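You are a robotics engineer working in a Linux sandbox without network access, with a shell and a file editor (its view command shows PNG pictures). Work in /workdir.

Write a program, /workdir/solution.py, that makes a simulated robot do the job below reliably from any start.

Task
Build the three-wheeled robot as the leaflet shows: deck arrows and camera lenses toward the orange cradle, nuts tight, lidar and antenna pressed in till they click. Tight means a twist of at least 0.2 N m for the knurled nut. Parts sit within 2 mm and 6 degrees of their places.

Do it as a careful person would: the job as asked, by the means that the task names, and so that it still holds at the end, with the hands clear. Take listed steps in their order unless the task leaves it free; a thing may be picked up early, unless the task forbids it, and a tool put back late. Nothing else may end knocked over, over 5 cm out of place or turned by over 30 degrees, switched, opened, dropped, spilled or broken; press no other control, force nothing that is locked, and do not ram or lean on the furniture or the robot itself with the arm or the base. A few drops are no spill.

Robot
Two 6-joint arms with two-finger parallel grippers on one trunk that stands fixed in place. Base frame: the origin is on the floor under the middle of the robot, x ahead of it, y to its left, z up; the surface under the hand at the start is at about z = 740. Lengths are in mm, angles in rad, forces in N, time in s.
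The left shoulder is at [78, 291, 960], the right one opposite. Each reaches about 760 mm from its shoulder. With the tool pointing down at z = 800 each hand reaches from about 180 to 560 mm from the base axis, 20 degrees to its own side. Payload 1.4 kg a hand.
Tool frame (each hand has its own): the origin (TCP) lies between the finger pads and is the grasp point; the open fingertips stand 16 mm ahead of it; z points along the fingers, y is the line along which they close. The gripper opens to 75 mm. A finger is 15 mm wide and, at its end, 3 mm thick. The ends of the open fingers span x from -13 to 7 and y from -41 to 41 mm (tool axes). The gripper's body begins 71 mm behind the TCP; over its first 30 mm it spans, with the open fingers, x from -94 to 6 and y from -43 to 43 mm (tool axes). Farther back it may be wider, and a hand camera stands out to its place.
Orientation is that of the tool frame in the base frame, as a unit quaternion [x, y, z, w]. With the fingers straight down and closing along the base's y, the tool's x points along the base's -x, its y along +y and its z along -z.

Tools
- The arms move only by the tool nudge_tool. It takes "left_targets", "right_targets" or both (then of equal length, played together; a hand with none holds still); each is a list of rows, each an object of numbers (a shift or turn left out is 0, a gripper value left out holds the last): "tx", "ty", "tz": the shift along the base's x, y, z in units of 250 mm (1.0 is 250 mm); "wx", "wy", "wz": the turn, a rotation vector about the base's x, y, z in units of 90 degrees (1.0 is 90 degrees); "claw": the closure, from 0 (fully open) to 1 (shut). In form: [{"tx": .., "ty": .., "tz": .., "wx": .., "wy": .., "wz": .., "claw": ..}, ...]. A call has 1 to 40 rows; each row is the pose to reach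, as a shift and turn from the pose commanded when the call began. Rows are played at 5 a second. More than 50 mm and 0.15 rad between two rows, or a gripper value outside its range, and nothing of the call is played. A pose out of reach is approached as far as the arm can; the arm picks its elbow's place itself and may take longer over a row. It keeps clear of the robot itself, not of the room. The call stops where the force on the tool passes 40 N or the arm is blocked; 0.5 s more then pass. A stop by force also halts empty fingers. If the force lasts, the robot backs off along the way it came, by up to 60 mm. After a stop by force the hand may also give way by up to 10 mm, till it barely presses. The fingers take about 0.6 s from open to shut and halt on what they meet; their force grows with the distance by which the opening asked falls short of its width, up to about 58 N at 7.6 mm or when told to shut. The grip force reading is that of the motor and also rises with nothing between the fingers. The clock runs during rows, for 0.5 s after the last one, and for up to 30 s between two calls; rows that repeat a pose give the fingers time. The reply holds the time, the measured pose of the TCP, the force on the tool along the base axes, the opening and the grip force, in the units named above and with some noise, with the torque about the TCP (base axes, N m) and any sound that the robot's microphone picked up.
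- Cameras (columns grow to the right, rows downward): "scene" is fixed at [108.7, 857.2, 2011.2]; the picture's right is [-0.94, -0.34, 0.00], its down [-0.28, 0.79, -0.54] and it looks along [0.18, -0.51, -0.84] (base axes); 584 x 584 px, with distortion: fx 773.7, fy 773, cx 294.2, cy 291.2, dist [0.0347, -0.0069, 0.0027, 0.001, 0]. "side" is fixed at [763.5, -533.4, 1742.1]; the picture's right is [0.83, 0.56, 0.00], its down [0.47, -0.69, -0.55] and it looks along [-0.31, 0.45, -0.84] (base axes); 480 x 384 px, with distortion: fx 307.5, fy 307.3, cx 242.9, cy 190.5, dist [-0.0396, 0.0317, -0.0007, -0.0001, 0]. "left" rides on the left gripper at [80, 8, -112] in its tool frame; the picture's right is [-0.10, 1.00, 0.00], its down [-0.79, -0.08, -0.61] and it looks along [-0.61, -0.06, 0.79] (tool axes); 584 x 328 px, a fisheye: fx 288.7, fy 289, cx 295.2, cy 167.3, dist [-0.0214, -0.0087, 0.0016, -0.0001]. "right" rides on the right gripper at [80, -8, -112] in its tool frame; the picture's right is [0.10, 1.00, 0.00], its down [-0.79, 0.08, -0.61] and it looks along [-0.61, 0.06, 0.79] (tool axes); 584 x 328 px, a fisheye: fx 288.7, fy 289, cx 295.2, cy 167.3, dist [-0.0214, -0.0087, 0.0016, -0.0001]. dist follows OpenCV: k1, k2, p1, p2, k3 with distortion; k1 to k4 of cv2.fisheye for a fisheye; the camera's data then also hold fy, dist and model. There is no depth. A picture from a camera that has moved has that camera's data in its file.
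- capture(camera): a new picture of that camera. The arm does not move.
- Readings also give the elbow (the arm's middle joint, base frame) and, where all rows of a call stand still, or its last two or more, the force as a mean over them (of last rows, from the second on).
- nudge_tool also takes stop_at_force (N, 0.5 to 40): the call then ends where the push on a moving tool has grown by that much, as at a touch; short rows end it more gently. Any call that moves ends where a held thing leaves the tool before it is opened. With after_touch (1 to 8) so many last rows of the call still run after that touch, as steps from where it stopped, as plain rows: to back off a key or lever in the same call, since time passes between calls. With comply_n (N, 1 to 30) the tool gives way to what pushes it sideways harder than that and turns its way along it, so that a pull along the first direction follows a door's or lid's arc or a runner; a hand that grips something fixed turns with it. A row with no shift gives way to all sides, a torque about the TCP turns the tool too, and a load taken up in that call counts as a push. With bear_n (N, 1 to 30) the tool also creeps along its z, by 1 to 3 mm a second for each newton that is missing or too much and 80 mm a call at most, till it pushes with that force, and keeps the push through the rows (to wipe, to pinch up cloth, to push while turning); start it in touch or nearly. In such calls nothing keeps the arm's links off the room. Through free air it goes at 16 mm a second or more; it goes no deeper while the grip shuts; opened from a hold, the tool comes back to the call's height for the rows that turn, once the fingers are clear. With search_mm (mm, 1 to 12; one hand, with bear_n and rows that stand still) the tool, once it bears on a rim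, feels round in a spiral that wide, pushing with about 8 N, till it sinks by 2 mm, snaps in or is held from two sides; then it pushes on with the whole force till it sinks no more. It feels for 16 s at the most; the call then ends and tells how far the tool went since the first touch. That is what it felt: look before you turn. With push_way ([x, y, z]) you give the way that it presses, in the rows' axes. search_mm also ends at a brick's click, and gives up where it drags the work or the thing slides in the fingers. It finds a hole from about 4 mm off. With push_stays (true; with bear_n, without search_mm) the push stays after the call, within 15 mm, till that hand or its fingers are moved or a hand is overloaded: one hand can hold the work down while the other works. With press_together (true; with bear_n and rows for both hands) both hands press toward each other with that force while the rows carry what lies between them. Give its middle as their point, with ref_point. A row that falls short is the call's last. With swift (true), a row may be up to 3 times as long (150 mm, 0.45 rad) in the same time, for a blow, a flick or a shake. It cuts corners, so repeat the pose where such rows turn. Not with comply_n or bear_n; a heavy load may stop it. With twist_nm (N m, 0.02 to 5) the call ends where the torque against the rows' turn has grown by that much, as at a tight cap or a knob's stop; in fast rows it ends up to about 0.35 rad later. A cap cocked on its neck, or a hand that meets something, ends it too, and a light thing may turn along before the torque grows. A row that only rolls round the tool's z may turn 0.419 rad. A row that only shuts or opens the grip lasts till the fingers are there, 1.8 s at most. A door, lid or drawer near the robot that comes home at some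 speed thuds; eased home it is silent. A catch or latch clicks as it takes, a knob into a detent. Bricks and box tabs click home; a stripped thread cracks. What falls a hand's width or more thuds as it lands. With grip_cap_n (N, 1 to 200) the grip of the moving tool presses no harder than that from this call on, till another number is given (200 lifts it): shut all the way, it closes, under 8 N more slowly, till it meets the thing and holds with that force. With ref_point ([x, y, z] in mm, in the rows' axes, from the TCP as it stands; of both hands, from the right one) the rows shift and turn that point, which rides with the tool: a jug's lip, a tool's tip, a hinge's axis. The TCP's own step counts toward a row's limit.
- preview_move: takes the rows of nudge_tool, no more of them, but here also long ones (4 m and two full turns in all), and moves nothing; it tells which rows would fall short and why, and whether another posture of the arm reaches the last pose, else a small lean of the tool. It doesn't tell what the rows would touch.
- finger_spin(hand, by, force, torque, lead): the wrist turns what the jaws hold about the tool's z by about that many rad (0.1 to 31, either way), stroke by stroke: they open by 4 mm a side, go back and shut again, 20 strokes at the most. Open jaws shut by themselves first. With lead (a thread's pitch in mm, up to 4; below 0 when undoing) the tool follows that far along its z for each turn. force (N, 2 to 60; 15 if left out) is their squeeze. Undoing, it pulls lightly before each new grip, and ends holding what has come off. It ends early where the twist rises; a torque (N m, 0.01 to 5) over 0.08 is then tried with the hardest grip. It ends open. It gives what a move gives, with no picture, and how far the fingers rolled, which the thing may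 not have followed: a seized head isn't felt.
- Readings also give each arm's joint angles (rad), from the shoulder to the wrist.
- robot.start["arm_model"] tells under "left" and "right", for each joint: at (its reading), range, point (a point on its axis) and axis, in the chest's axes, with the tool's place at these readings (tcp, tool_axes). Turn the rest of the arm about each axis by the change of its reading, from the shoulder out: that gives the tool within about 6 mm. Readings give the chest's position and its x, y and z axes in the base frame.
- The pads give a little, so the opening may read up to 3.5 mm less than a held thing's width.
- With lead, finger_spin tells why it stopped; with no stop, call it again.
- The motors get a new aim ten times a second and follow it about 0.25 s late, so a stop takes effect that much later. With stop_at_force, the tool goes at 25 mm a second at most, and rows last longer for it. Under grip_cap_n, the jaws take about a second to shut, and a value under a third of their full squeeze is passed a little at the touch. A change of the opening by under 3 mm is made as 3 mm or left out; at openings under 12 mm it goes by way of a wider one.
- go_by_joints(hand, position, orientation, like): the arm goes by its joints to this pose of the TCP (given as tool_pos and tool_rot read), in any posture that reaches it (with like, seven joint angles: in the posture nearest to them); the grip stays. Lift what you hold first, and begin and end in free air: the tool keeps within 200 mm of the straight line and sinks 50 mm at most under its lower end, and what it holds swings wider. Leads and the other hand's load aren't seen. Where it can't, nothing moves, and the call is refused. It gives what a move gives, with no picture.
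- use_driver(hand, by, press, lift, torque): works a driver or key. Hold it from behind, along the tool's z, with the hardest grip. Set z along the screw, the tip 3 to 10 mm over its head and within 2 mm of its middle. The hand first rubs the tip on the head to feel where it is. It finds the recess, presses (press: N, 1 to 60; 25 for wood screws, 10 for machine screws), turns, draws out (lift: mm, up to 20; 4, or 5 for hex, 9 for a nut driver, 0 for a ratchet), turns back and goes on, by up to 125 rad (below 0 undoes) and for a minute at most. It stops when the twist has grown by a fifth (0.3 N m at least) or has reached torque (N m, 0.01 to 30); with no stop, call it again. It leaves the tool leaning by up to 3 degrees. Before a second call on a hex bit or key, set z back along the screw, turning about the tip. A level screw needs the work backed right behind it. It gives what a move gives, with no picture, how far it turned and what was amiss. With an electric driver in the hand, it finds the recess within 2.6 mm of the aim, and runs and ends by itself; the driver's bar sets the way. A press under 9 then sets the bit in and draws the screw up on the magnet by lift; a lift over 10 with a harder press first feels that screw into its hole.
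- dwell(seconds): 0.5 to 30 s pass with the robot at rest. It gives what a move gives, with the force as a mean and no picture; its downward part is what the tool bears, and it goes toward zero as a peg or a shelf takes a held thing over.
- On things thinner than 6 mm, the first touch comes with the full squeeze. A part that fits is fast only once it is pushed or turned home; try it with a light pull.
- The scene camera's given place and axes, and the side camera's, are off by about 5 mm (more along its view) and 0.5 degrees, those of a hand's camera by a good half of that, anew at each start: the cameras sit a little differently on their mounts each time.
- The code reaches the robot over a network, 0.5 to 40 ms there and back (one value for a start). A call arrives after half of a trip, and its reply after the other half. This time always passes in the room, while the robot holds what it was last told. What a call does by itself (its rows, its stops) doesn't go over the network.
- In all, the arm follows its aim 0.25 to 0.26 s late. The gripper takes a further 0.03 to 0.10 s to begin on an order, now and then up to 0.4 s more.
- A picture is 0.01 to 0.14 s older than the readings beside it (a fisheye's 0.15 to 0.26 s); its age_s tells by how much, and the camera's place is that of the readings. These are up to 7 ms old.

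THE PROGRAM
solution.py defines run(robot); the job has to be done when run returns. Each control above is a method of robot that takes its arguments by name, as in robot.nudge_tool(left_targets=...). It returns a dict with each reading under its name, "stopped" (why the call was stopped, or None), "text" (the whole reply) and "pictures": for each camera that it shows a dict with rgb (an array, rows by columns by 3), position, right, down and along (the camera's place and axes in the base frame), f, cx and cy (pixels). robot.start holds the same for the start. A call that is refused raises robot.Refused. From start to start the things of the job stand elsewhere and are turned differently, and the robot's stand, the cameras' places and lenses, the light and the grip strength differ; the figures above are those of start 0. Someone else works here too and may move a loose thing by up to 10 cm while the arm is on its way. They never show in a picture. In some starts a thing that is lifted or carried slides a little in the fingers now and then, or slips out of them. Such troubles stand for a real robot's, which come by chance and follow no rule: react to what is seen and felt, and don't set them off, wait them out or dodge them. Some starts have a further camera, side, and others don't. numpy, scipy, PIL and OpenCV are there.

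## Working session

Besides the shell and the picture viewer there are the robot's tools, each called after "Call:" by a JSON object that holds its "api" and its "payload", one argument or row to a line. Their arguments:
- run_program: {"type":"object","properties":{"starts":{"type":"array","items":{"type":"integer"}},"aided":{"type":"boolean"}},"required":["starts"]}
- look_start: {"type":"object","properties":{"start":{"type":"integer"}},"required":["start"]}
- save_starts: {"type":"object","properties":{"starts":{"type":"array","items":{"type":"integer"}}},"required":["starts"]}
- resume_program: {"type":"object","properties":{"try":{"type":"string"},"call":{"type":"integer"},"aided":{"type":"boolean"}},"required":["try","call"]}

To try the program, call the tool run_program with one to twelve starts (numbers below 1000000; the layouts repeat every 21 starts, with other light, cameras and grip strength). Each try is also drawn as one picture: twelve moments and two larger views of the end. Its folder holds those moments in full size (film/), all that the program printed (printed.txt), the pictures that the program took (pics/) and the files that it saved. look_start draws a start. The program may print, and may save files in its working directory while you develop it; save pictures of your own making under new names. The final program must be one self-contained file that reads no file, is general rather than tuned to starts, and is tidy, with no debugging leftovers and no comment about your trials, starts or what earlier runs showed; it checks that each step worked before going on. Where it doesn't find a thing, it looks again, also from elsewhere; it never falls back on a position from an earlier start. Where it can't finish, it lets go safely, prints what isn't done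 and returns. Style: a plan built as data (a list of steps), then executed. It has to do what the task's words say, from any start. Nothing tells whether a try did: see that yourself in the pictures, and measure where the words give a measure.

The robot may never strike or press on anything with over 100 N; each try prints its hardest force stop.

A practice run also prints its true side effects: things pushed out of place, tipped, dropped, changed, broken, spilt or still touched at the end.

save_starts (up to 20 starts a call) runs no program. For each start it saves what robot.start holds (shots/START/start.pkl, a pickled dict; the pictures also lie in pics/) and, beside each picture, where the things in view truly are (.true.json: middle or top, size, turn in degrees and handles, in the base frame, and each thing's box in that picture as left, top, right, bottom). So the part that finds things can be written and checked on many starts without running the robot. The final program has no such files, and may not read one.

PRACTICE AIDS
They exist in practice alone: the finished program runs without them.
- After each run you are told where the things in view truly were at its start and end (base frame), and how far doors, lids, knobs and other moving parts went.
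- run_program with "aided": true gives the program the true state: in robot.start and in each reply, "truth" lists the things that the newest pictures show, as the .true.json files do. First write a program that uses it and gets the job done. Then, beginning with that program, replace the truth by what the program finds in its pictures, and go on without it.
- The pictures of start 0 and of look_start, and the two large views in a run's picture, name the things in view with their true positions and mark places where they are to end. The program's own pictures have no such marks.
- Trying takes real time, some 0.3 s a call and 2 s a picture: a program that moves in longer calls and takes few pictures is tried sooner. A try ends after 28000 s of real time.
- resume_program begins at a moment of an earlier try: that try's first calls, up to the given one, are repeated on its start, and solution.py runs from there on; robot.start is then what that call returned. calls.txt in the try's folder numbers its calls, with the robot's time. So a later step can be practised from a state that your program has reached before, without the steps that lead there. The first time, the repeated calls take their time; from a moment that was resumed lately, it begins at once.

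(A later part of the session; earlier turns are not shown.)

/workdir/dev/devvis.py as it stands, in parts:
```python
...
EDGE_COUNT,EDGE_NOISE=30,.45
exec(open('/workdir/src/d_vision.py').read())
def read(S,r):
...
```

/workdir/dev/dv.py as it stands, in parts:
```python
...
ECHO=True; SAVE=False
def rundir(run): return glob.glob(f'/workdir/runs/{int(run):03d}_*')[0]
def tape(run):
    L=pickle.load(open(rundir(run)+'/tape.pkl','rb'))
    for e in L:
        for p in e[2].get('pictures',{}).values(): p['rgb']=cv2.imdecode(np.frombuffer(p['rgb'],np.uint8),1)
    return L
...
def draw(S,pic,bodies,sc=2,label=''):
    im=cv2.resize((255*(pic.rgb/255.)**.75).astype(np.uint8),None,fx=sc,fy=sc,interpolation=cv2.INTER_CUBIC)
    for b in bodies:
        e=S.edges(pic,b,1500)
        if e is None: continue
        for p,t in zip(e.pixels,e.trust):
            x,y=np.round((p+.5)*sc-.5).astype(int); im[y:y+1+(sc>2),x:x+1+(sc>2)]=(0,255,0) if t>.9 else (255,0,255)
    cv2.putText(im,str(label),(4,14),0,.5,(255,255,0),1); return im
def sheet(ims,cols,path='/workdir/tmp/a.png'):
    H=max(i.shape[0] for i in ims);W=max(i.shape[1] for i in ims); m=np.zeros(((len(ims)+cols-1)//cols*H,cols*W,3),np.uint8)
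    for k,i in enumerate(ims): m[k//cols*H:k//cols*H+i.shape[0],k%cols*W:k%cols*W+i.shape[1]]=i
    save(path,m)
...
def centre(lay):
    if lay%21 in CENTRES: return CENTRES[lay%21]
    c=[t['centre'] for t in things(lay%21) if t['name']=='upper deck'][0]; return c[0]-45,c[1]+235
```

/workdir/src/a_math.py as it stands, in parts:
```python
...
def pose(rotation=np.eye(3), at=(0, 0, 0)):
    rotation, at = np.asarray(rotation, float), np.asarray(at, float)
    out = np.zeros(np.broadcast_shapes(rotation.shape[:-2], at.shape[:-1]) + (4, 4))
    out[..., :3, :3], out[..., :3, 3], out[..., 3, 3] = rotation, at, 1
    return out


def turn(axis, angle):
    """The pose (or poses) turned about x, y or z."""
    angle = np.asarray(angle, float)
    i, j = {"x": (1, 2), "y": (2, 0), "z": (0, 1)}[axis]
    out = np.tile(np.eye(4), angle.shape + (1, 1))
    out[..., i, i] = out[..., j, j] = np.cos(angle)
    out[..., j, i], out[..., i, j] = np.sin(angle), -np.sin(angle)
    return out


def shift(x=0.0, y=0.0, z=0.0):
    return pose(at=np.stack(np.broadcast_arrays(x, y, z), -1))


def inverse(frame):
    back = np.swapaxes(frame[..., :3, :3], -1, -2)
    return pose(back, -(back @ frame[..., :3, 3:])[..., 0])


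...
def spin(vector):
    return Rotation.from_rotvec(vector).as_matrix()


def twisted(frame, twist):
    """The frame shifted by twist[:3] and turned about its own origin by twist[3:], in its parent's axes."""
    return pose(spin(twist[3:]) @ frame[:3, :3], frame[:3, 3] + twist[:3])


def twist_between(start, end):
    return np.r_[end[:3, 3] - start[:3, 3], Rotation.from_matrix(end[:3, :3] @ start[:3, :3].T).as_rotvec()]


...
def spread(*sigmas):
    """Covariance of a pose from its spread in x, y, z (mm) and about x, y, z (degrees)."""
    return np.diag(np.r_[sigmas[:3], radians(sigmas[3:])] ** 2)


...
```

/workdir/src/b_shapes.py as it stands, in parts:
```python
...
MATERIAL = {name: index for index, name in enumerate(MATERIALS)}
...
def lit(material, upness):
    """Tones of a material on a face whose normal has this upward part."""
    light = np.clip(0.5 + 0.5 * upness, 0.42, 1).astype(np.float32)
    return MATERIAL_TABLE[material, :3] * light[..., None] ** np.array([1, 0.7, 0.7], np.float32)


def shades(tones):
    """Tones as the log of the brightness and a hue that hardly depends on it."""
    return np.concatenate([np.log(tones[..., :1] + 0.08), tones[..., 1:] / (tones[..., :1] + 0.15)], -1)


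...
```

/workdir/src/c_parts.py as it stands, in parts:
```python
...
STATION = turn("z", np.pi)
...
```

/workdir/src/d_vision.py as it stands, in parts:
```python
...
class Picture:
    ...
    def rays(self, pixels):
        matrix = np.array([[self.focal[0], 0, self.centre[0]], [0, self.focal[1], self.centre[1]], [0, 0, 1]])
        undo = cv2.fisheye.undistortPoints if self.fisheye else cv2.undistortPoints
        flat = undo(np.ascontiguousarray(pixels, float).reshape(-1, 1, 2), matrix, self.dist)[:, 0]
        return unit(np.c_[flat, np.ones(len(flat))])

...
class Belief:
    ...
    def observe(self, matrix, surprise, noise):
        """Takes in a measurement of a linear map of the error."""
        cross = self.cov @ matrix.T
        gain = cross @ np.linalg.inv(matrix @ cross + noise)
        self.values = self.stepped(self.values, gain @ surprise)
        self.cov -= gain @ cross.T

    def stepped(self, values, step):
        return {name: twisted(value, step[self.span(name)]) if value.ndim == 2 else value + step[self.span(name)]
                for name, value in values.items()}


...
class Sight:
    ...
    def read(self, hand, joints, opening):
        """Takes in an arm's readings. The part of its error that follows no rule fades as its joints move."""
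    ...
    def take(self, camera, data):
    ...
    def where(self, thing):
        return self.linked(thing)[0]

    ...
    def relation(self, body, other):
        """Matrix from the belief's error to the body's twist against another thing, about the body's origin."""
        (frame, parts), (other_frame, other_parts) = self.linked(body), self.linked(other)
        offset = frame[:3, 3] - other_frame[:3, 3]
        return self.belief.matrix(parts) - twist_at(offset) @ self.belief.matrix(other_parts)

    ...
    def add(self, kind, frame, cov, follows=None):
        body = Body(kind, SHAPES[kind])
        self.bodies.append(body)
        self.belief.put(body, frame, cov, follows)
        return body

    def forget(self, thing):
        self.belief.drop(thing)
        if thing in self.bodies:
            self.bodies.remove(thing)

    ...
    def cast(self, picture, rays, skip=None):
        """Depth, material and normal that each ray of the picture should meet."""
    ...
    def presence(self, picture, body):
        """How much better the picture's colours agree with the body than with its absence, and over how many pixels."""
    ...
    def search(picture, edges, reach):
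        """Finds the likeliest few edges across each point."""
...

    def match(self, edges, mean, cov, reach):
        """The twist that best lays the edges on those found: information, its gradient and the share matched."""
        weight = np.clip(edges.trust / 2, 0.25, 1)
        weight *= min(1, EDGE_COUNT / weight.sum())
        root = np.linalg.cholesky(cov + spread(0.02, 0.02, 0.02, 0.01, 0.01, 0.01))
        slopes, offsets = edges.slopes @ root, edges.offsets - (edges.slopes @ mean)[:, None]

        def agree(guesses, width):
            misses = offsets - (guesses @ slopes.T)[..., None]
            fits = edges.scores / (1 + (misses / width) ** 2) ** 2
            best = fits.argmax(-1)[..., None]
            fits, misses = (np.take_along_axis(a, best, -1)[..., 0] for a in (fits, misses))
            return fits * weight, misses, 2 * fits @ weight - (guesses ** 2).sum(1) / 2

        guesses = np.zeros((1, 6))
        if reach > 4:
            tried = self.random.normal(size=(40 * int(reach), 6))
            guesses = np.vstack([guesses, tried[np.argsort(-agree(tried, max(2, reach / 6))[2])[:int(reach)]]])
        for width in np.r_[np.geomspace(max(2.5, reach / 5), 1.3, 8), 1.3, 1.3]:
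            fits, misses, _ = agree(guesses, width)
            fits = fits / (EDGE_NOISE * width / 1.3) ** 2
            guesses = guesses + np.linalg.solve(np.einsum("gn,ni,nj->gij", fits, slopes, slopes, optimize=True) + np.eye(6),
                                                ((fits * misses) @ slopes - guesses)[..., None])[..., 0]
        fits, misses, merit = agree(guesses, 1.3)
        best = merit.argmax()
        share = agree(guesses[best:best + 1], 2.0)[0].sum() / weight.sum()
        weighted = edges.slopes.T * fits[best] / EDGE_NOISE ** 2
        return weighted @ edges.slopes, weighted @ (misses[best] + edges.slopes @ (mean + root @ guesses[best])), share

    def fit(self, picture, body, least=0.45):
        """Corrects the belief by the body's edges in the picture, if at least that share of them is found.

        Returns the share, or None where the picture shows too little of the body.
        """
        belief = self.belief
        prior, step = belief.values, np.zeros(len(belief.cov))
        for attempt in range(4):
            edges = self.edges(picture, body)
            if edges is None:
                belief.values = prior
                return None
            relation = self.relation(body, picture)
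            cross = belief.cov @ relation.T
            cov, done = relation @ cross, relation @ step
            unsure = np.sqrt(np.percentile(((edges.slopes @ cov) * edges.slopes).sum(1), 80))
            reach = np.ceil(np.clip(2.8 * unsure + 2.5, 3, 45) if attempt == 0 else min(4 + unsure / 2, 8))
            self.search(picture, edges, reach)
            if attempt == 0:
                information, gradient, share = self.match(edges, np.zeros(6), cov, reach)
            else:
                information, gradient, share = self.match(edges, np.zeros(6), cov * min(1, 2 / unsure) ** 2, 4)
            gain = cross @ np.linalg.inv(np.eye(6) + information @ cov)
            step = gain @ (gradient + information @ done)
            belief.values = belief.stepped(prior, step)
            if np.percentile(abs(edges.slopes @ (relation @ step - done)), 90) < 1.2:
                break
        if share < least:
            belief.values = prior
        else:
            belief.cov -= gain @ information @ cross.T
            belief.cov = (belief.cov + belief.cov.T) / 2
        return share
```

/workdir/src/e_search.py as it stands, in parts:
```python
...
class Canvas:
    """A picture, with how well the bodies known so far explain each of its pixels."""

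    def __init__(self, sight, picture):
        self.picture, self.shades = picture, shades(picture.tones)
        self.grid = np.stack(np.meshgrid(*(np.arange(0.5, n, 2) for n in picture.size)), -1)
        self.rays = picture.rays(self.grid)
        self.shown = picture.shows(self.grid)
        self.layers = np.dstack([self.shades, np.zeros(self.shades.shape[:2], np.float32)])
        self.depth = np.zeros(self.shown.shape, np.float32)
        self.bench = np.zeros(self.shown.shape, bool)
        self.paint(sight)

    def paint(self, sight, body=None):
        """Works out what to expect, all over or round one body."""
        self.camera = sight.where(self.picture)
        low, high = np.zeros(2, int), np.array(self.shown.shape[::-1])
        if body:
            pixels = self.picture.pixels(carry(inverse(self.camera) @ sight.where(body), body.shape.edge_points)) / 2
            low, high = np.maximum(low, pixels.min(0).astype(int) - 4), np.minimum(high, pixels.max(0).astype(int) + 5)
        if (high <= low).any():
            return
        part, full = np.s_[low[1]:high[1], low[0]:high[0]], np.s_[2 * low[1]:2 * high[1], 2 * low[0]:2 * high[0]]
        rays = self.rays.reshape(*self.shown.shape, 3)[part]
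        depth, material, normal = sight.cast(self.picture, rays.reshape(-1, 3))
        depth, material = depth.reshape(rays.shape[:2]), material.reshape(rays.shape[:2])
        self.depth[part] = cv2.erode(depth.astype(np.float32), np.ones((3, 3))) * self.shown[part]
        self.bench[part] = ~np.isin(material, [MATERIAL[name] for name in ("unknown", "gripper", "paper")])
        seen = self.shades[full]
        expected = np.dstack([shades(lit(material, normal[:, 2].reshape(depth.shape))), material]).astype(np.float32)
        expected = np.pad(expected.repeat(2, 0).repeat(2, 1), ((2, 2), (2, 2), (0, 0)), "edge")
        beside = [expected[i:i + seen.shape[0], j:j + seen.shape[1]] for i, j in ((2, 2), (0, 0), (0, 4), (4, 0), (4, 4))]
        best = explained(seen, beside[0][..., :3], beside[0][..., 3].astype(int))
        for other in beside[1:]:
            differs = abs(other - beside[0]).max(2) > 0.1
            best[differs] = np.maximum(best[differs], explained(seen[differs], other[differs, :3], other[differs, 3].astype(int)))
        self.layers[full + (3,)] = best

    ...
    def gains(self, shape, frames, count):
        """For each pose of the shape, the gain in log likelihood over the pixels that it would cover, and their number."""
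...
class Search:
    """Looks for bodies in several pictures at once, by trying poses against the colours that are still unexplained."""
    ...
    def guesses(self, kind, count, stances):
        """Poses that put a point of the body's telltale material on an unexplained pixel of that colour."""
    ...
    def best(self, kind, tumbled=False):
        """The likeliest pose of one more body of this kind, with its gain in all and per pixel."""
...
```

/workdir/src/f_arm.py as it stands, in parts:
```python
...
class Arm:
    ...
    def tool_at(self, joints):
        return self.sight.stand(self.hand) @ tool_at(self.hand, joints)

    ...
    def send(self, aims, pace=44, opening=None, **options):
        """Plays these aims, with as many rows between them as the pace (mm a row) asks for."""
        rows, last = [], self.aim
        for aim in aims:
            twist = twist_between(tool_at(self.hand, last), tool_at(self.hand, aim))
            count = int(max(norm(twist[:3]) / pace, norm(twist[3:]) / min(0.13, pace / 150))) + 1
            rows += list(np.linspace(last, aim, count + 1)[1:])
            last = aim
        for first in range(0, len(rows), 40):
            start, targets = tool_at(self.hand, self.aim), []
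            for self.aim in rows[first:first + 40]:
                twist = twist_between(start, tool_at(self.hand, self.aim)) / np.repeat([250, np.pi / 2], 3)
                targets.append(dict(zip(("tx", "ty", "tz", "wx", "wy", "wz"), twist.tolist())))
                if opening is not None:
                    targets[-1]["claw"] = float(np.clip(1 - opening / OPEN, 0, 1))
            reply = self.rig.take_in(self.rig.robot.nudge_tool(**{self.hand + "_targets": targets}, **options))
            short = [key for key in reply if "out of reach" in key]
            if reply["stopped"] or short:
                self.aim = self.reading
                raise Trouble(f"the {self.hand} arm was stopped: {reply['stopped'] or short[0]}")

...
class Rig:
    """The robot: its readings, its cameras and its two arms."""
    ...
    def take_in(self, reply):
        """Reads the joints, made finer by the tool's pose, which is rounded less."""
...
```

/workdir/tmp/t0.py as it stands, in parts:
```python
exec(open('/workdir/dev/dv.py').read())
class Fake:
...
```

```bash
cd /workdir; ls runs; for r in runs/01*; do echo $r; cat $r/notes.txt; done
```

```text
003_start21
004_start0
005_start12
006_start9
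007_start38
008_start38
009_start17
010_start10
010_start2
010_start7
runs/010_start10
[4 5s] chassis (([490.74 124.49 740.01] -1.14 17266.31 1.68) ([527.12 102.92 740.01] -6.51 11820.31 1.79))
[4 5s] fit 0.79 (3.28 7801.53) [542.57  85.43 740.01]
[4 5s] fit 0.75 (2.70 6089.19) [531.79  83.66 740.01]
[6 9s] left (3.87 22085.28) [538.08  73.87 740.01] [-0.31 -0.49  0.51 -6.02  1.37  5.03]
[8 11s] left (2.34 18164.74) [537.89  73.95 740.01] [-0.32 -0.48  0.52 -5.92  1.33  5.09]
[10 14s] left (1.56 18652.92) [537.89  73.95 740.01] [-0.32 -0.48  0.52 -5.92  1.33  5.09]
[13 19s] right (0.83 19313.56) [537.89  73.95 740.01] [-0.49  0.36  0.35  0.55  0.38  5.6 ]
[15 21s] right (2.89 18765.37) [536.14  72.29 740.01] [-0.41  0.05  0.36  1.7   0.59  5.63]
[17 24s] right (3.58 15729.21) [535.06  73.15 740.01] [-0.81  0.03  0.3   2.64 -0.33  4.59]
[17 25s] checkpoint calibrated
[24 33s] REFUSED nudge_tool row 2 steps farther than a row can; nothing moved
[24 33s] Traceback (most recent call last):
  File "solution.py", line 1521, in run
    try: dev_main(_TAPE)
         ~~~~~~~~^^^^^^^
  File "solution.py", line 1533, in dev_main
    eyes.survey(); checkpoint(eyes, "surveyed")
    ~~~~~~~~~~~^^
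  File "solution.py", line 1462, in survey
    pictures = self.album + self.sweep()
                            ~~~~~~~~~~^^
  File "solution.py", line 1457, in sweep
    pictures.append(self.look(arm, target, 300, 460, 60))
                    ~~~~~~~~~^^^^^^^^^^^^^^^^^^^^^^^^^^^
  File "solution.py", line 1410, in look
    travel(arm, posture)
    ~~~~~~^^^^^^^^^^^^^^
  File "solution.py", line 1379, in travel
    other.follow(Space.beside(other).route(PARKED[other.hand]))
    ~~~~~~~~~~~~^^^^^^^^^^^^^^^^^^^^^^^^^^^^^^^^^^^^^^^^^^^^^^^
  File "solution.py", line 1184, in follow
    self.send(aims, pace, **options)
    ~~~~~~~~~^^^^^^^^^^^^^^^^^^^^^^^
  File "solution.py", line 1161, in send
    reply = self.rig.take_in(self.rig.robot.nudge_tool(**{self.hand + "_targets": targets}, **options))
                             ~~~~~~~~~~~~~~~~~~~~~~~~~^^^^^^^^^^^^^^^^^^^^^^^^^^^^^^^^^^^^^^^^^^^^^^^^
  File "solution.py", line 1494, in call
    try: r = getattr(s._r, name)(**kw)
             ~~~~~~~~~~~~~~~~~~~^^^^^^
           ~~~~~~~~~~~~^^
Refused: row 2 steps farther than a row can; nothing moved

runs/010_start2
[4 5s] chassis (([541.07 -67.74 740.  ] -2.65 14573.58 2.21) ([552.57  -0.11 740.02] -5.00 18807.61 2.62))
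[4 5s] fit 0.75 (3.19 6972.75) [514.16 -13.49 740.  ]
[4 5s] fit 0.79 (3.27 7183.93) [506.74 -25.06 740.  ]
[6 9s] left (3.94 20224.18) [506.53 -22.56 740.  ] [-0.5  -0.3   0.63  3.88 -1.06 -1.17]
[8 11s] left (2.16 14966.85) [506.65 -22.53 740.  ] [-0.47 -0.28  0.69  3.54 -1.06 -1.08]
[10 14s] left (2.89 19567.21) [508.28 -23.17 740.  ] [-0.46 -0.28  0.92  2.9  -0.9  -0.76]
[13 18s] right (1.49 19933.35) [508.5  -22.93 740.  ] [-0.11  0.14  0.55  2.38 -0.31 -1.24]
[15 22s] right (4.01 19246.49) [506.4  -23.74 740.  ] [-0.05 -0.37  0.9   3.57 -0.41 -0.96]
[17 25s] right (2.49 16085.08) [506.45 -23.84 740.  ] [-0.14 -0.38  0.91  3.86 -0.62 -1.16]
[17 26s] checkpoint calibrated
[26 38s] REFUSED nudge_tool row 2 steps farther than a row can; nothing moved
[26 38s] Traceback (most recent call last):
  File "solution.py", line 1521, in run
    try: dev_main(_TAPE)
         ~~~~~~~~^^^^^^^
  File "solution.py", line 1533, in dev_main
    eyes.survey(); checkpoint(eyes, "surveyed")
    ~~~~~~~~~~~^^
  File "solution.py", line 1462, in survey
    pictures = self.album + self.sweep()
                            ~~~~~~~~~~^^
  File "solution.py", line 1457, in sweep
    pictures.append(self.look(arm, target, 300, 460, 60))
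                    ~~~~~~~~~^^^^^^^^^^^^^^^^^^^^^^^^^^^
  File "solution.py", line 1410, in look
    travel(arm, posture)
    ~~~~~~^^^^^^^^^^^^^^
  File "solution.py", line 1379, in travel
    other.follow(Space.beside(other).route(PARKED[other.hand]))
    ~~~~~~~~~~~~^^^^^^^^^^^^^^^^^^^^^^^^^^^^^^^^^^^^^^^^^^^^^^^
  File "solution.py", line 1184, in follow
    self.send(aims, pace, **options)
    ~~~~~~~~~^^^^^^^^^^^^^^^^^^^^^^^
  File "solution.py", line 1161, in send
    reply = self.rig.take_in(self.rig.robot.nudge_tool(**{self.hand + "_targets": targets}, **options))
                             ~~~~~~~~~~~~~~~~~~~~~~~~~^^^^^^^^^^^^^^^^^^^^^^^^^^^^^^^^^^^^^^^^^^^^^^^^
  File "solution.py", line 1494, in call
    try: r = getattr(s._r, name)(**kw)
             ~~~~~~~~~~~~~~~~~~~^^^^^^
           ~~~~~~~~~~~~^^
Refused: row 2 steps farther than a row can; nothing moved

runs/010_start7
[4 5s] chassis (([ 503.53 -162.76  740.01] 43.67 9377.25 2.00) ([ 502.08 -139.19  740.  ] -1.57 24591.86 2.31))
[4 5s] fit 0.20 (1.30 4375.05) [ 495.08 -153.74  740.01]
[4 5s] fit 0.21 (1.96 9392.98) [ 495.08 -153.74  740.01]
[6 10s] left (1.82 19685.30) [ 495.89 -153.05  740.01] [-0.11 -0.1  -0.08  0.09 -0.85  4.76]
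[8 13s] left (-0.16 14994.64) [ 496.35 -153.    740.01] [-0.11 -0.1  -0.08  0.11 -0.86  4.83]
[10 15s] left (-0.31 17310.99) [ 496.35 -153.    740.01] [-0.11 -0.1  -0.08  0.11 -0.86  4.83]
[11 15s] REFUSED nudge_tool row 5 steps farther than a row can; nothing moved
[11 15s] Traceback (most recent call last):
  File "solution.py", line 1521, in run
    try: dev_main(_TAPE)
         ~~~~~~~~^^^^^^^
  File "solution.py", line 1532, in dev_main
    eyes.calibrate(); checkpoint(eyes, "calibrated")
    ~~~~~~~~~~~~~~^^
  File "solution.py", line 1444, in calibrate
    picture = self.look(arm, carry(sight.where(self.chassis), (0, 0, 40)), 270, 340, slope, roll=radians(roll))
  File "solution.py", line 1410, in look
    travel(arm, posture)
    ~~~~~~^^^^^^^^^^^^^^
  File "solution.py", line 1379, in travel
    other.follow(Space.beside(other).route(PARKED[other.hand]))
    ~~~~~~~~~~~~^^^^^^^^^^^^^^^^^^^^^^^^^^^^^^^^^^^^^^^^^^^^^^^
  File "solution.py", line 1184, in follow
    self.send(aims, pace, **options)
    ~~~~~~~~~^^^^^^^^^^^^^^^^^^^^^^^
  File "solution.py", line 1161, in send
    reply = self.rig.take_in(self.rig.robot.nudge_tool(**{self.hand + "_targets": targets}, **options))
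                             ~~~~~~~~~~~~~~~~~~~~~~~~~^^^^^^^^^^^^^^^^^^^^^^^^^^^^^^^^^^^^^^^^^^^^^^^^
  File "solution.py", line 1494, in call
    try: r = getattr(s._r, name)(**kw)
             ~~~~~~~~~~~~~~~~~~~^^^^^^
           ~~~~~~~~~~~~^^
Refused: row 5 steps farther than a row can; nothing moved
```

```bash
cd /workdir; python - <<'E'
p='/workdir/src/f_arm.py'; s=open(p).read()
s=s.replace('''            twist = twist_between(tool_at(self.hand, last), tool_at(self.hand, aim))
            count = int(max(norm(twist[:3]) / pace, norm(twist[3:]) / min(0.13, pace / 150))) + 1
''','''            tools = tool_at(self.hand, np.linspace(last, aim, 9))
            speed = 8 * norm([twist_between(a, b).reshape(2, 3) for a, b in zip(tools, tools[1:])], axis=2).max(0)
            count = int(max(speed[0] / pace, speed[1] / min(0.14, pace / 150))) + 1
''')
s=s.replace("pace=44","pace=47")
open(p,'w').write(s)
p='/workdir/dev/dv.py'; s=open(p).read()
s=s.replace('''def rundir(run): return glob.glob(f'/workdir/runs/{int(run):03d}_*')[0]''','''def rundir(run):
    a=str(run).split('_'); return glob.glob(f'/workdir/runs/{int(a[0]):03d}_'+('start'+a[1] if len(a)>1 else '*'))[0]''')
s+='''
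def views(run):
    """yields (index, camera, picture data, last readings) and every reading in between via cb"""
    L=tape(run); return L
class Feed:
    """walks a tape: readings go into the rig, pictures are returned"""
    def __init__(s,run,rig=None,i=0):
        s.L=tape(run); s.i=i; s.start=s.L[0][2]; s.rig=rig or Rig(s); s.S=s.rig.sight
    def next(s):
        while s.i+1<len(s.L):
            s.i+=1; n,kw,r,_=s.L[s.i]
            if n=='capture': return s.S.take(kw['camera'],r['pictures'][kw['camera']])
            if 'refused' not in r: s.rig.take_in(r)
'''
open(p,'w').write(s)
E
cat > tmp/c1.py <<'E'
exec(open('/workdir/dev/dv.py').read())
run=sys.argv[1]; F=Feed(run); S=F.S; P=[F.next(),F.next()]; ims=[]
for p in P:
    print([S.fit(p,f) for f in S.fingers[p.camera][:2]])
found=[Search(S,[p]).best('chassis') for p in P]
for p,f in zip(P,found):
    b=S.add('chassis',f[0],spread(1,1,1,1,1,1)); ims.append(draw(S,p,[b]+S.fingers[p.camera][:2],1.4)); S.forget(b)
ch=S.add("chassis", found[0][0], spread(60, 60, 0.01, 0.01, 0.01, 10))
for p,(frame,_,_) in zip(P,found): S.belief.observe(S.relation(ch,p), twist_between(S.where(ch),frame), spread(8,8,8,6,6,4))
for p in P: print(S.fit(p,ch),S.presence(p,ch)); ims.append(draw(S,p,[ch],1.4))
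for k in range(6):
    p=F.next()
    if p is None: break
    r=S.relation(ch,p); print(np.sqrt(np.diag(r@S.belief.cov@r.T))*np.r_[1,1,1,[57.3]*3]); T0=inverse(S.where(p))@S.where(ch)
    print(S.fit(p,ch),S.presence(p,ch),twist_between(T0,inverse(S.where(p))@S.where(ch))*np.r_[1,1,1,[57.3]*3]); ims.append(draw(S,p,[ch],1.4))
sheet(ims,2)
E
python tmp/c1.py 10_10
```

```text
[np.float64(0.9017060743492353), np.float64(0.9727252374749995)]
[np.float64(0.6508974508714753), np.float64(0.9500557999252641)]
0.16774083984186522 (np.float64(0.4198780600747903), np.float64(8928.64313580172))
0.7052849651502091 (np.float64(2.7043149607682384), np.float64(6016.468089342732))
[ 8.08 10.09  6.58  1.64  1.36  2.38]
0.040800491289307246 (np.float64(-0.30186558853933787), np.float64(27999.213215254884)) [0. 0. 0. 0. 0. 0.]
[8.36 9.45 6.61 1.53 1.46 2.39]
0.11002248106495373 (np.float64(1.2667907799066698), np.float64(17288.659737959155)) [0. 0. 0. 0. 0. 0.]
[ 8.08 10.46  6.71  1.62  1.43  2.31]
0.06086712985958324 (np.float64(-1.2453107094020235), np.float64(19992.706145277603)) [0. 0. 0. 0. 0. 0.]
[7.7  7.54 5.92 0.69 0.54 0.48]
0.07794219159517964 (np.float64(0.7284312916974043), np.float64(20908.665998764824)) [0. 0. 0. 0. 0. 0.]
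[6.85 7.95 6.21 0.7  0.64 0.41]
0.3555396990160814 (np.float64(1.5275570053778147), np.float64(20166.518938206496)) [0. 0. 0. 0. 0. 0.]
[7.49 7.31 4.9  0.69 0.53 0.44]
0.7873463475596351 (np.float64(3.5568082143346644), np.float64(15779.256995642161)) [-16.59  -5.71   6.66   0.13  -1.41   0.14]
```

View /workdir/tmp/a.png

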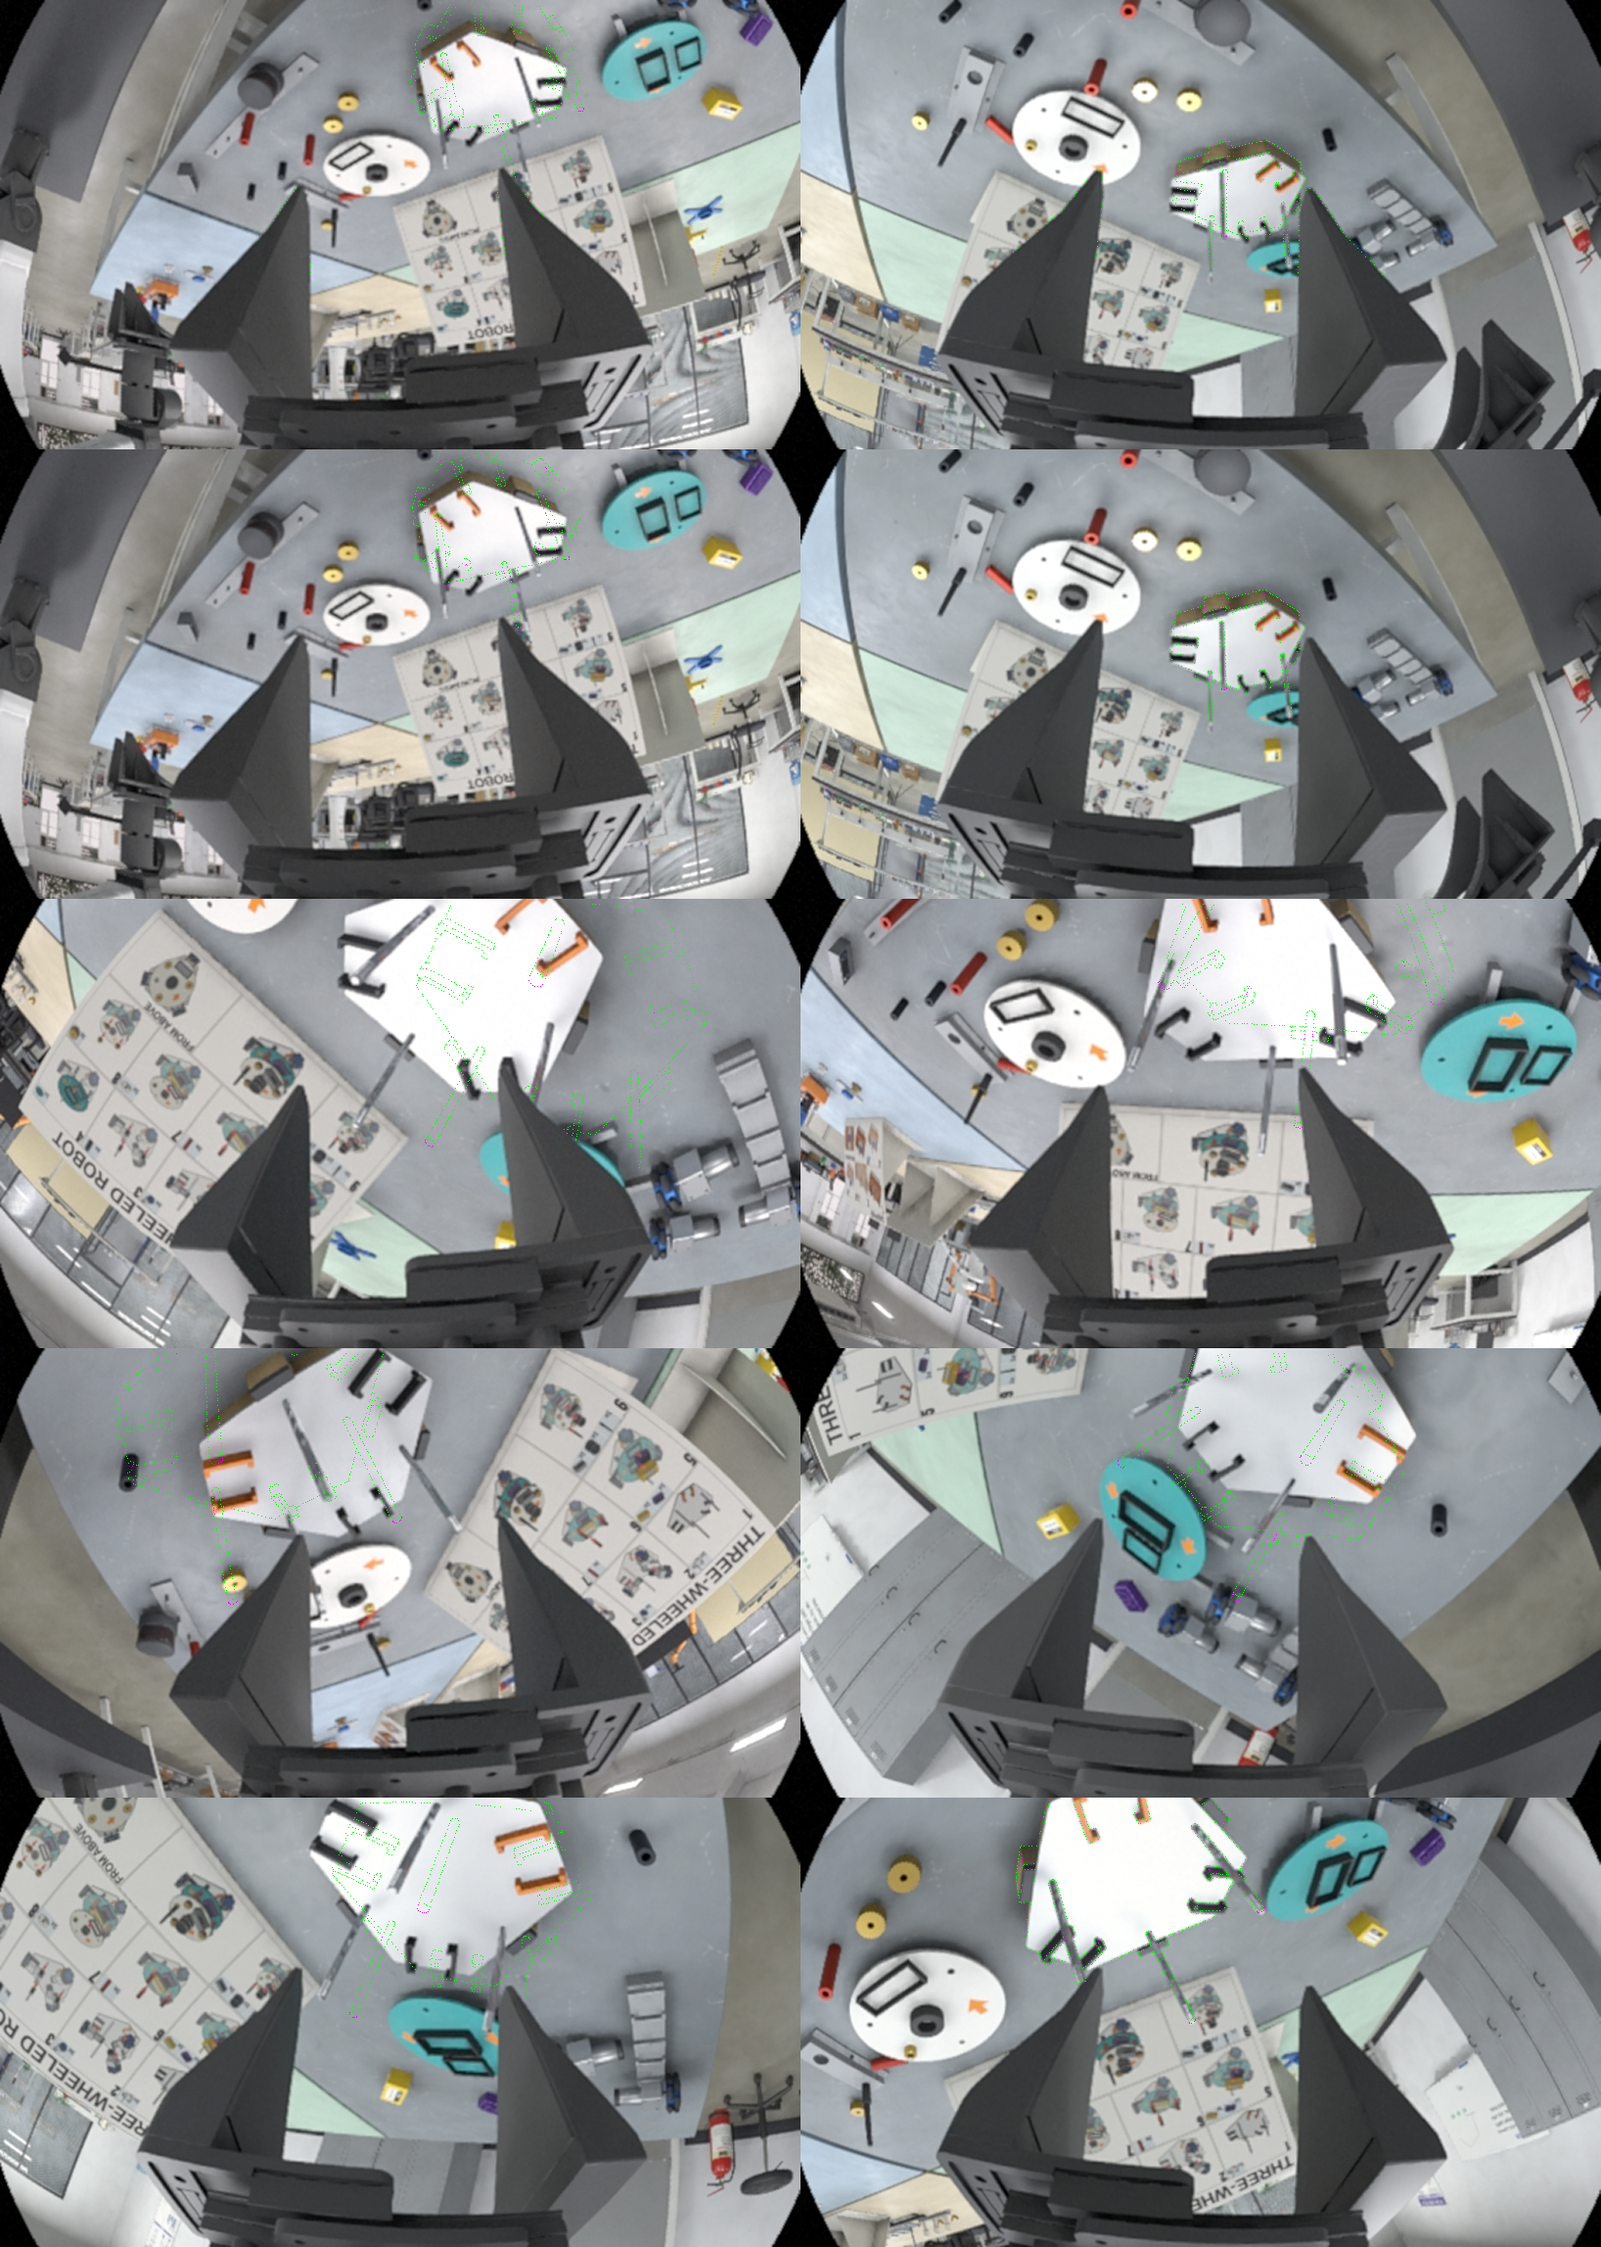

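```bash
cd /workdir; cat > tmp/c2.py <<'E'
exec(open('/workdir/dev/dv.py').read())
for run in ('10_10','10_7','10_2'):
  F=Feed(run); S=F.S; P=[F.next(),F.next()]; ims=[]
  for p in P:
    print(run,p.camera,S.bench_colours[p.camera])
    for k in range(4):
        T,g,pp=Search(S,[p]).best('chassis'); print('  ',T[:3,3],np.degrees(np.arctan2(-T[1,0],-T[0,0])).round(1),g,pp)
    if run=='10_10':
        for x,y in ((360,60),(345,80),(380,40),(270,130),(380,170),(320,135)): print(p.rgb[y,x],p.tones[y,x],shades(p.tones[y,x]))
print(shades(lit(np.array(MATERIAL['plate']),np.array(1.0))))
E
python tmp/c2.py
```

```text
10_10 left [140. 146. 150.]
   [483.05 122.15 740.01] -2.2 14978.96371634047 1.4257750091492425
   [417.38 152.37 740.01] -84.8 1826.026194978007 0.18568512730277756
   [476.3  122.73 740.01] 5.5 8593.109405615356 0.792721266744131
   [443.75 158.69 740.01] -5.5 5156.176888897576 0.5139561332067915
[255 250 251] [1.73 0.06 0.05] [0.6  0.03 0.03]
[232 232 237] [1.61 0.04 0.03] [0.52 0.02 0.01]
[255 255 253] [1.75 0.05 0.06] [0.6  0.03 0.03]
[64 63 65] [0.48 0.01 0.01] [-0.59  0.02  0.01]
[52 53 52] [0.36 0.   0.01] [-0.82  0.01  0.02]
[114 117 123] [ 0.81  0.01 -0.01] [-0.11  0.01 -0.01]
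10_10 right [133. 141. 146.]
   [523.49 114.14 740.04] 2.7 11799.315770783853 1.8756526622911494
   [523.38 121.01 740.01] 7.9 10440.41883993251 1.7232413180636479
   [523.3  116.79 740.01] 3.7 11689.000759319511 1.8704578457779406
   [524.14 113.9  740.  ] 1.0 11874.590482853378 1.8798470722771865
[106 114 120] [ 0.81 -0.01 -0.01] [-0.12 -0.01 -0.01]
[112 119 123] [ 0.84 -0.   -0.  ] [-0.08 -0.   -0.  ]
[112 119 126] [ 0.85 -0.   -0.01] [-0.07 -0.   -0.01]
[114 119 124] [0.89 0.01 0.  ] [-0.04  0.01  0.  ]
[55 56 57] [0.4  0.01 0.01] [-0.74  0.01  0.02]
[223 228 233] [1.63 0.04 0.03] [0.54 0.02 0.02]
10_7 left [116. 122. 124.]
   [ 518.36 -138.71  740.01] -3.3 12772.9553694948 2.377821864699295
   [ 518.36 -143.5   740.01] -8.3 14449.222552926374 2.7846085242889034
   [ 517.43 -143.88  740.  ] -8.9 14529.22085237048 2.776477583608375
   [ 518.13 -129.84  740.01] 4.8 10613.56867572199 1.8969949917906423
10_7 right [118. 118. 117.]
   [ 455.17 -179.13  740.01] 6.0 13095.71946159948 1.2290151142416967
   [ 471.62 -170.82  740.  ] 38.9 17885.421584475116 1.6223382554563033
   [ 468.52 -176.96  740.01] 22.2 16533.392504605235 1.6069202954677109
   [ 465.9  -174.7   740.01] 20.2 16582.168660696567 1.557764918339405
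10_2 left [118.  128.5 133. ]
   [540.2  -63.64 740.  ] 8.1 12944.540891323735 1.9291337031800158
   [542.65 -72.16 740.02] -3.3 13900.39913309507 2.1970651917577126
   [541.2  -72.38 740.01] -8.9 13634.248864271442 2.1214941930936235
   [543.58 -72.11 740.01] -1.8 14297.6663529257 2.2095192735097795
10_2 right [121. 124. 122.]
   [549.29   3.68 740.02] -3.4 16781.605498745834 2.4449277881310443
   [548.84   3.77 740.01] -3.8 17779.47006427393 2.4279119324124907
   [550.92   5.24 740.01] -2.9 18258.087936502667 2.50221285158354
   [549.29   3.64 740.01] -3.9 17943.804360620732 2.466884105428552
[0.49 0.02 0.01]
```

```bash
cd /workdir; python - <<'E'
p='/workdir/src/a_math.py'; s=open(p).read()
s=s.replace('''    return pose(spin(twist[3:]) @ frame[:3, :3], frame[:3, 3] + twist[:3])''','''    return pose(spin(twist[..., 3:]) @ frame[:3, :3], frame[:3, 3] + twist[..., :3])''')
open(p,'w').write(s)
p='/workdir/src/d_vision.py'; s=open(p).read()
a=s.index('        belief = self.belief\n        prior, step')
s=s[:a]+'''        belief = self.belief
        prior, step, slack = belief.values, np.zeros(len(belief.cov)), np.inf
        for _ in range(5):
            edges = self.edges(picture, body)
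            if edges is None:
                belief.values = prior
                return None
            relation = self.relation(body, picture)
            cross = belief.cov @ relation.T
            cov, done = relation @ cross + spread(0.02, 0.02, 0.02, 0.01, 0.01, 0.01), relation @ step
            unsure = np.sqrt(np.percentile(((edges.slopes @ cov) * edges.slopes).sum(1), 80))
            if min(slack, unsure) > 7:
                step, slack = cross @ np.linalg.solve(cov, Canvas(self, picture, body).align(self, body, cov)), 4
                belief.values = belief.stepped(prior, step)
                continue
            slack = min(slack, unsure)
            reach = np.ceil(2.8 * slack + 2.5)
            self.search(picture, edges, reach)
            information, gradient, share = self.match(edges, cov * (slack / unsure) ** 2, reach)
            gain = cross @ np.linalg.inv(np.eye(6) + information @ cov)
            step, slack = gain @ (gradient + information @ done), 1.2
            belief.values = belief.stepped(prior, step)
            if np.percentile(abs(edges.slopes @ (relation @ step - done)), 90) < 1.2:
                break
        if share < least:
            belief.values = prior
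        else:
            belief.cov -= gain @ information @ cross.T
            belief.cov = (belief.cov + belief.cov.T) / 2
        return share
'''
s=s.replace("def match(self, edges, mean, cov, reach):","def match(self, edges, cov, reach):")
s=s.replace('''        root = np.linalg.cholesky(cov + spread(0.02, 0.02, 0.02, 0.01, 0.01, 0.01))
        slopes, offsets = edges.slopes @ root, edges.offsets - (edges.slopes @ mean)[:, None]
''','''        root = np.linalg.cholesky(cov)
        slopes = edges.slopes @ root
''')
s=s.replace("misses = offsets - (guesses @ slopes.T)[..., None]","misses = edges.offsets - (guesses @ slopes.T)[..., None]")
s=s.replace("        if reach > 4:\n","        if reach > 6:\n")
s=s.replace("weighted @ (misses[best] + edges.slopes @ (mean + root @ guesses[best])), share","weighted @ (misses[best] + slopes @ guesses[best]), share")
open(p,'w').write(s)
p='/workdir/src/e_search.py'; s=open(p).read()
s=s.replace('''    def __init__(self, sight, picture):
        self.picture, self.shades = picture, shades(picture.tones)''','''    def __init__(self, sight, picture, skip=None):
        self.picture, self.shades, self.skip = picture, shades(picture.tones), skip''')
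s=s.replace("sight.cast(self.picture, rays.reshape(-1, 3))","sight.cast(self.picture, rays.reshape(-1, 3), self.skip)")
s=s.replace('''        return out


class Search:''','''        return out

    def align(self, sight, body, cov):
        """The twist, of those that this covariance allows, that best lays the body on its colours."""
        frame, root, random = sight.where(body), np.linalg.cholesky(cov), sight.random

        def merit(crowd):
            gain, area = self.gains(body.shape, twisted(frame, crowd @ root.T), 250)
            return gain - 0.02 * np.median(area) * (crowd ** 2).sum(1)

        crowd = random.normal(size=(500, 6)) * random.uniform(0.5, 1.6, (500, 1))
        crowd = crowd[np.argsort(-merit(crowd))[:60]]
        for _ in range(24):
            a, b, c = (random.permutation(crowd) for _ in range(3))
            crowd = np.vstack([crowd, a + random.uniform(0.2, 0.9, (60, 1)) * (b - c)])
            crowd = crowd[np.argsort(-merit(crowd))[:60]]
        return root @ crowd[0]


class Search:''')
open(p,'w').write(s)
E
cat > tmp/c1.py <<'E'
exec(open('/workdir/dev/dv.py').read())
run=sys.argv[1]; F=Feed(run); S=F.S; S.random=np.random.default_rng(int(sys.argv[2])); P=[F.next(),F.next()]; ims=[]
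for p in P: [S.fit(p,f) for f in S.fingers[p.camera][:2]]
found=[Search(S,[p]).best('chassis') for p in P]
best=max(found,key=lambda f:f[2])
ch=S.add("chassis", shift(*best[0][:3,3])@STATION, spread(35, 35, 0.01, 0.01, 0.01, 8))
for k in range(8):
    p=P[k] if k<2 else F.next()
    if p is None: break
    r=S.relation(ch,p); sd=np.sqrt(np.diag(r@S.belief.cov@r.T))*np.r_[1,1,1,[57.3]*3]; T0=inverse(S.where(p))@S.where(ch); t=time.time()
    sh=S.fit(p,ch)
    print(p.camera,sd,sh and round(sh,2),np.array(S.presence(p,ch)),twist_between(T0,inverse(S.where(p))@S.where(ch))*np.r_[1,1,1,[57.3]*3],round(time.time()-t,2)); ims.append(draw(S,p,[ch],1.4))
print(S.where(ch)[:3,3],centre(int(run.split('_')[1])))
sheet(ims,2)
E
for r in 10_10 10_7 10_2; do for k in 1 2; do python tmp/c1.py $r $k; done; done
```

```text
left [43.13 43.18 16.67  2.49  2.7   8.43] 0.78 [   3.27 7783.  ] [ -6.17 -37.34  -3.08   5.88   0.79  -0.66] 0.35
right [28.93 29.29 22.57  2.48  2.71  3.53] 0.73 [   2.69 6129.65] [ 24.63   5.73 -20.55  -1.67   0.84  -2.45] 0.34
left [3.56 6.11 4.49 0.49 0.61 0.46] 0.56 [    3.76 22019.  ] [-8.13 -3.78  2.48 -0.84  0.87 -1.83] 0.07
left [3.72 2.45 1.72 0.38 0.56 0.3 ] 0.37 [    2.32 18168.2 ] [0. 0. 0. 0. 0. 0.] 0.06
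left [2.92 2.47 2.14 0.4  0.5  0.33] 0.35 [    1.12 18390.84] [0. 0. 0. 0. 0. 0.] 0.06
right [4.86 4.89 5.8  0.6  0.54 0.48] 0.12 [    0.78 19339.96] [0. 0. 0. 0. 0. 0.] 0.07
right [4.92 5.38 6.06 0.63 0.61 0.4 ] 0.32 [    2.57 19511.26] [0. 0. 0. 0. 0. 0.] 0.07
right [4.73 4.7  4.79 0.55 0.51 0.43] 0.79 [    3.6  15692.61] [ -9.68 -14.33   1.36   0.17  -1.56   0.48] 0.07
[527.68  77.5  740.01] (525.0, 80.0)
left [43.13 43.19 16.65  2.49  2.7   8.43] 0.78 [   3.27 7794.58] [-10.2  -35.98  -1.98   5.93   0.77  -0.68] 0.46
right [28.94 29.31 22.62  2.48  2.71  3.53] 0.73 [   2.7  6097.12] [ 24.46   5.16 -21.57  -1.45   0.71  -2.36] 0.5
left [3.55 6.08 4.52 0.49 0.61 0.46] 0.59 [    3.77 21972.3 ] [-8.22 -4.05  2.62 -0.64  1.02 -2.26] 0.11
left [3.71 2.44 1.71 0.37 0.57 0.3 ] 0.25 [    2.35 18140.57] [0. 0. 0. 0. 0. 0.] 0.06
left [2.92 2.46 2.14 0.4  0.5  0.33] 0.35 [    1.17 18624.98] [0. 0. 0. 0. 0. 0.] 0.06
right [4.82 4.85 5.77 0.6  0.54 0.48] 0.14 [    0.71 19440.45] [0. 0. 0. 0. 0. 0.] 0.05
right [4.89 5.35 6.04 0.63 0.61 0.41] 0.33 [    2.24 19954.74] [0. 0. 0. 0. 0. 0.] 0.08
right [4.68 4.66 4.76 0.56 0.51 0.43] 0.78 [    3.59 15727.54] [-10.94 -14.74   1.2    0.11  -1.42   0.5 ] 0.09
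[528.02  78.73 740.01] (525.0, 80.0)
left [44.99 43.24 22.84  2.5   2.71  8.43] 0.8 [   3.65 5147.21] [-2.27  9.77 -7.01 -1.65 -2.94  4.56] 0.68
right [28.98 28.05 15.29  2.48  2.71  3.49] 0.79 [   3.78 8570.87] [-13.4  -10.89   6.28   1.25  -0.33   3.21] 0.44
left [7.21 5.72 6.41 0.8  0.91 0.51] 0.29 [    2.15 22503.98] [0. 0. 0. 0. 0. 0.] 0.37
left [8.31 5.41 6.14 0.61 0.76 0.41] 0.8 [    3.42 18715.7 ] [ 7.59  2.1   3.59 -0.05  0.2   0.68] 0.34
left [3.91 3.23 2.32 0.4  0.5  0.29] 0.8 [    3.25 15588.97] [-4.05 -4.8  -4.72  0.78  0.33 -1.09] 0.07
[ 522.83 -129.14  740.01] (525.0, -120.0)
left [45.2  43.13 23.02  2.5   2.71  8.43] 0.8 [   3.65 5148.03] [16.46  8.08 -8.59 -1.67 -2.92  4.6 ] 0.51
right [28.99 27.96 15.1   2.48  2.71  3.49] 0.79 [   3.78 8568.76] [-13.32  -8.71  10.14   1.16   0.05   3.03] 0.58
left [7.25 5.7  6.44 0.8  0.91 0.51] 0.42 [    2.07 22481.24] [0. 0. 0. 0. 0. 0.] 0.49
left [8.37 5.4  6.17 0.61 0.77 0.41] 0.84 [    3.38 18696.28] [ 8.6   2.54  3.75 -0.06  0.25  0.69] 0.46
left [3.93 3.23 2.3  0.4  0.49 0.29] 0.79 [    3.26 15569.6 ] [-4.15 -4.88 -4.79  0.73  0.29 -1.1 ] 0.16
[ 522.34 -130.44  740.01] (525.0, -120.0)
left [43.75 43.58 20.89  2.5   2.71  8.43] 0.76 [   3.18 7032.03] [-50.48  29.79 -21.48  -4.56  -2.46   0.84] 0.43
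right [28.32 28.22 17.92  2.48  2.7   3.55] 0.77 [   3.3  7128.73] [-14.7   37.95  11.91  -3.5   -0.44  -0.44] 0.65
left [5.55 6.73 5.25 0.58 0.65 0.47] 0.14 [    2.73 22943.58] [0. 0. 0. 0. 0. 0.] 0.63
left [6.64 5.03 5.33 0.62 0.65 0.36] 0.76 [    3.1  18075.49] [ 1.65 -2.6   0.22  1.01 -0.65  0.56] 0.18
left [3.39 3.51 2.28 0.42 0.54 0.31] 0.15 [    0.33 21850.18] [0. 0. 0. 0. 0. 0.] 0.06
right [3.35 4.15 3.8  0.57 0.55 0.47] 0.34 [    1.97 20537.86] [0. 0. 0. 0. 0. 0.] 0.07
right [4.3  4.7  5.25 0.52 0.68 0.37] 0.78 [    3.91 19238.99] [  5.67 -22.35  10.02   1.53   0.44  -0.18] 0.09
right [2.81 2.89 1.99 0.45 0.43 0.26] 0.09 [    2.41 16291.19] [0. 0. 0. 0. 0. 0.] 0.06
[509.34 -20.38 740.02] (525.0, -20.0)
left [43.68 43.52 20.42  2.5   2.71  8.43] 0.75 [   3.17 7042.48] [-56.06  35.59 -12.95  -4.6   -2.4    0.83] 0.36
right [28.33 28.23 17.94  2.48  2.7   3.55] 0.79 [   3.3  7136.75] [-15.83  37.75  11.14  -3.54  -0.47  -0.25] 0.31
left [5.57 6.74 5.27 0.58 0.65 0.47] 0.71 [    3.88 20291.21] [ 13.79 -12.58  10.46  -0.02   2.19  -0.34] 0.13
left [3.59 3.41 1.67 0.45 0.51 0.28] 0.23 [    1.97 15373.31] [0. 0. 0. 0. 0. 0.] 0.08
left [3.14 4.03 2.15 0.46 0.54 0.34] 0.73 [    2.83 19476.92] [ 1.58 -2.96 -2.5   0.56  0.59 -1.27] 0.06
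right [3.33 4.03 3.79 0.55 0.54 0.45] 0.36 [    1.41 20373.91] [0. 0. 0. 0. 0. 0.] 0.07
right [4.29 4.56 5.23 0.5  0.67 0.35] 0.76 [    3.91 19221.13] [  1.32 -23.72   9.72   1.6    0.41  -0.09] 0.09
right [2.81 2.89 1.98 0.45 0.43 0.26] 0.09 [    2.42 16306.1 ] [0. 0. 0. 0. 0. 0.] 0.06
[504.92 -17.92 740.01] (525.0, -20.0)
```

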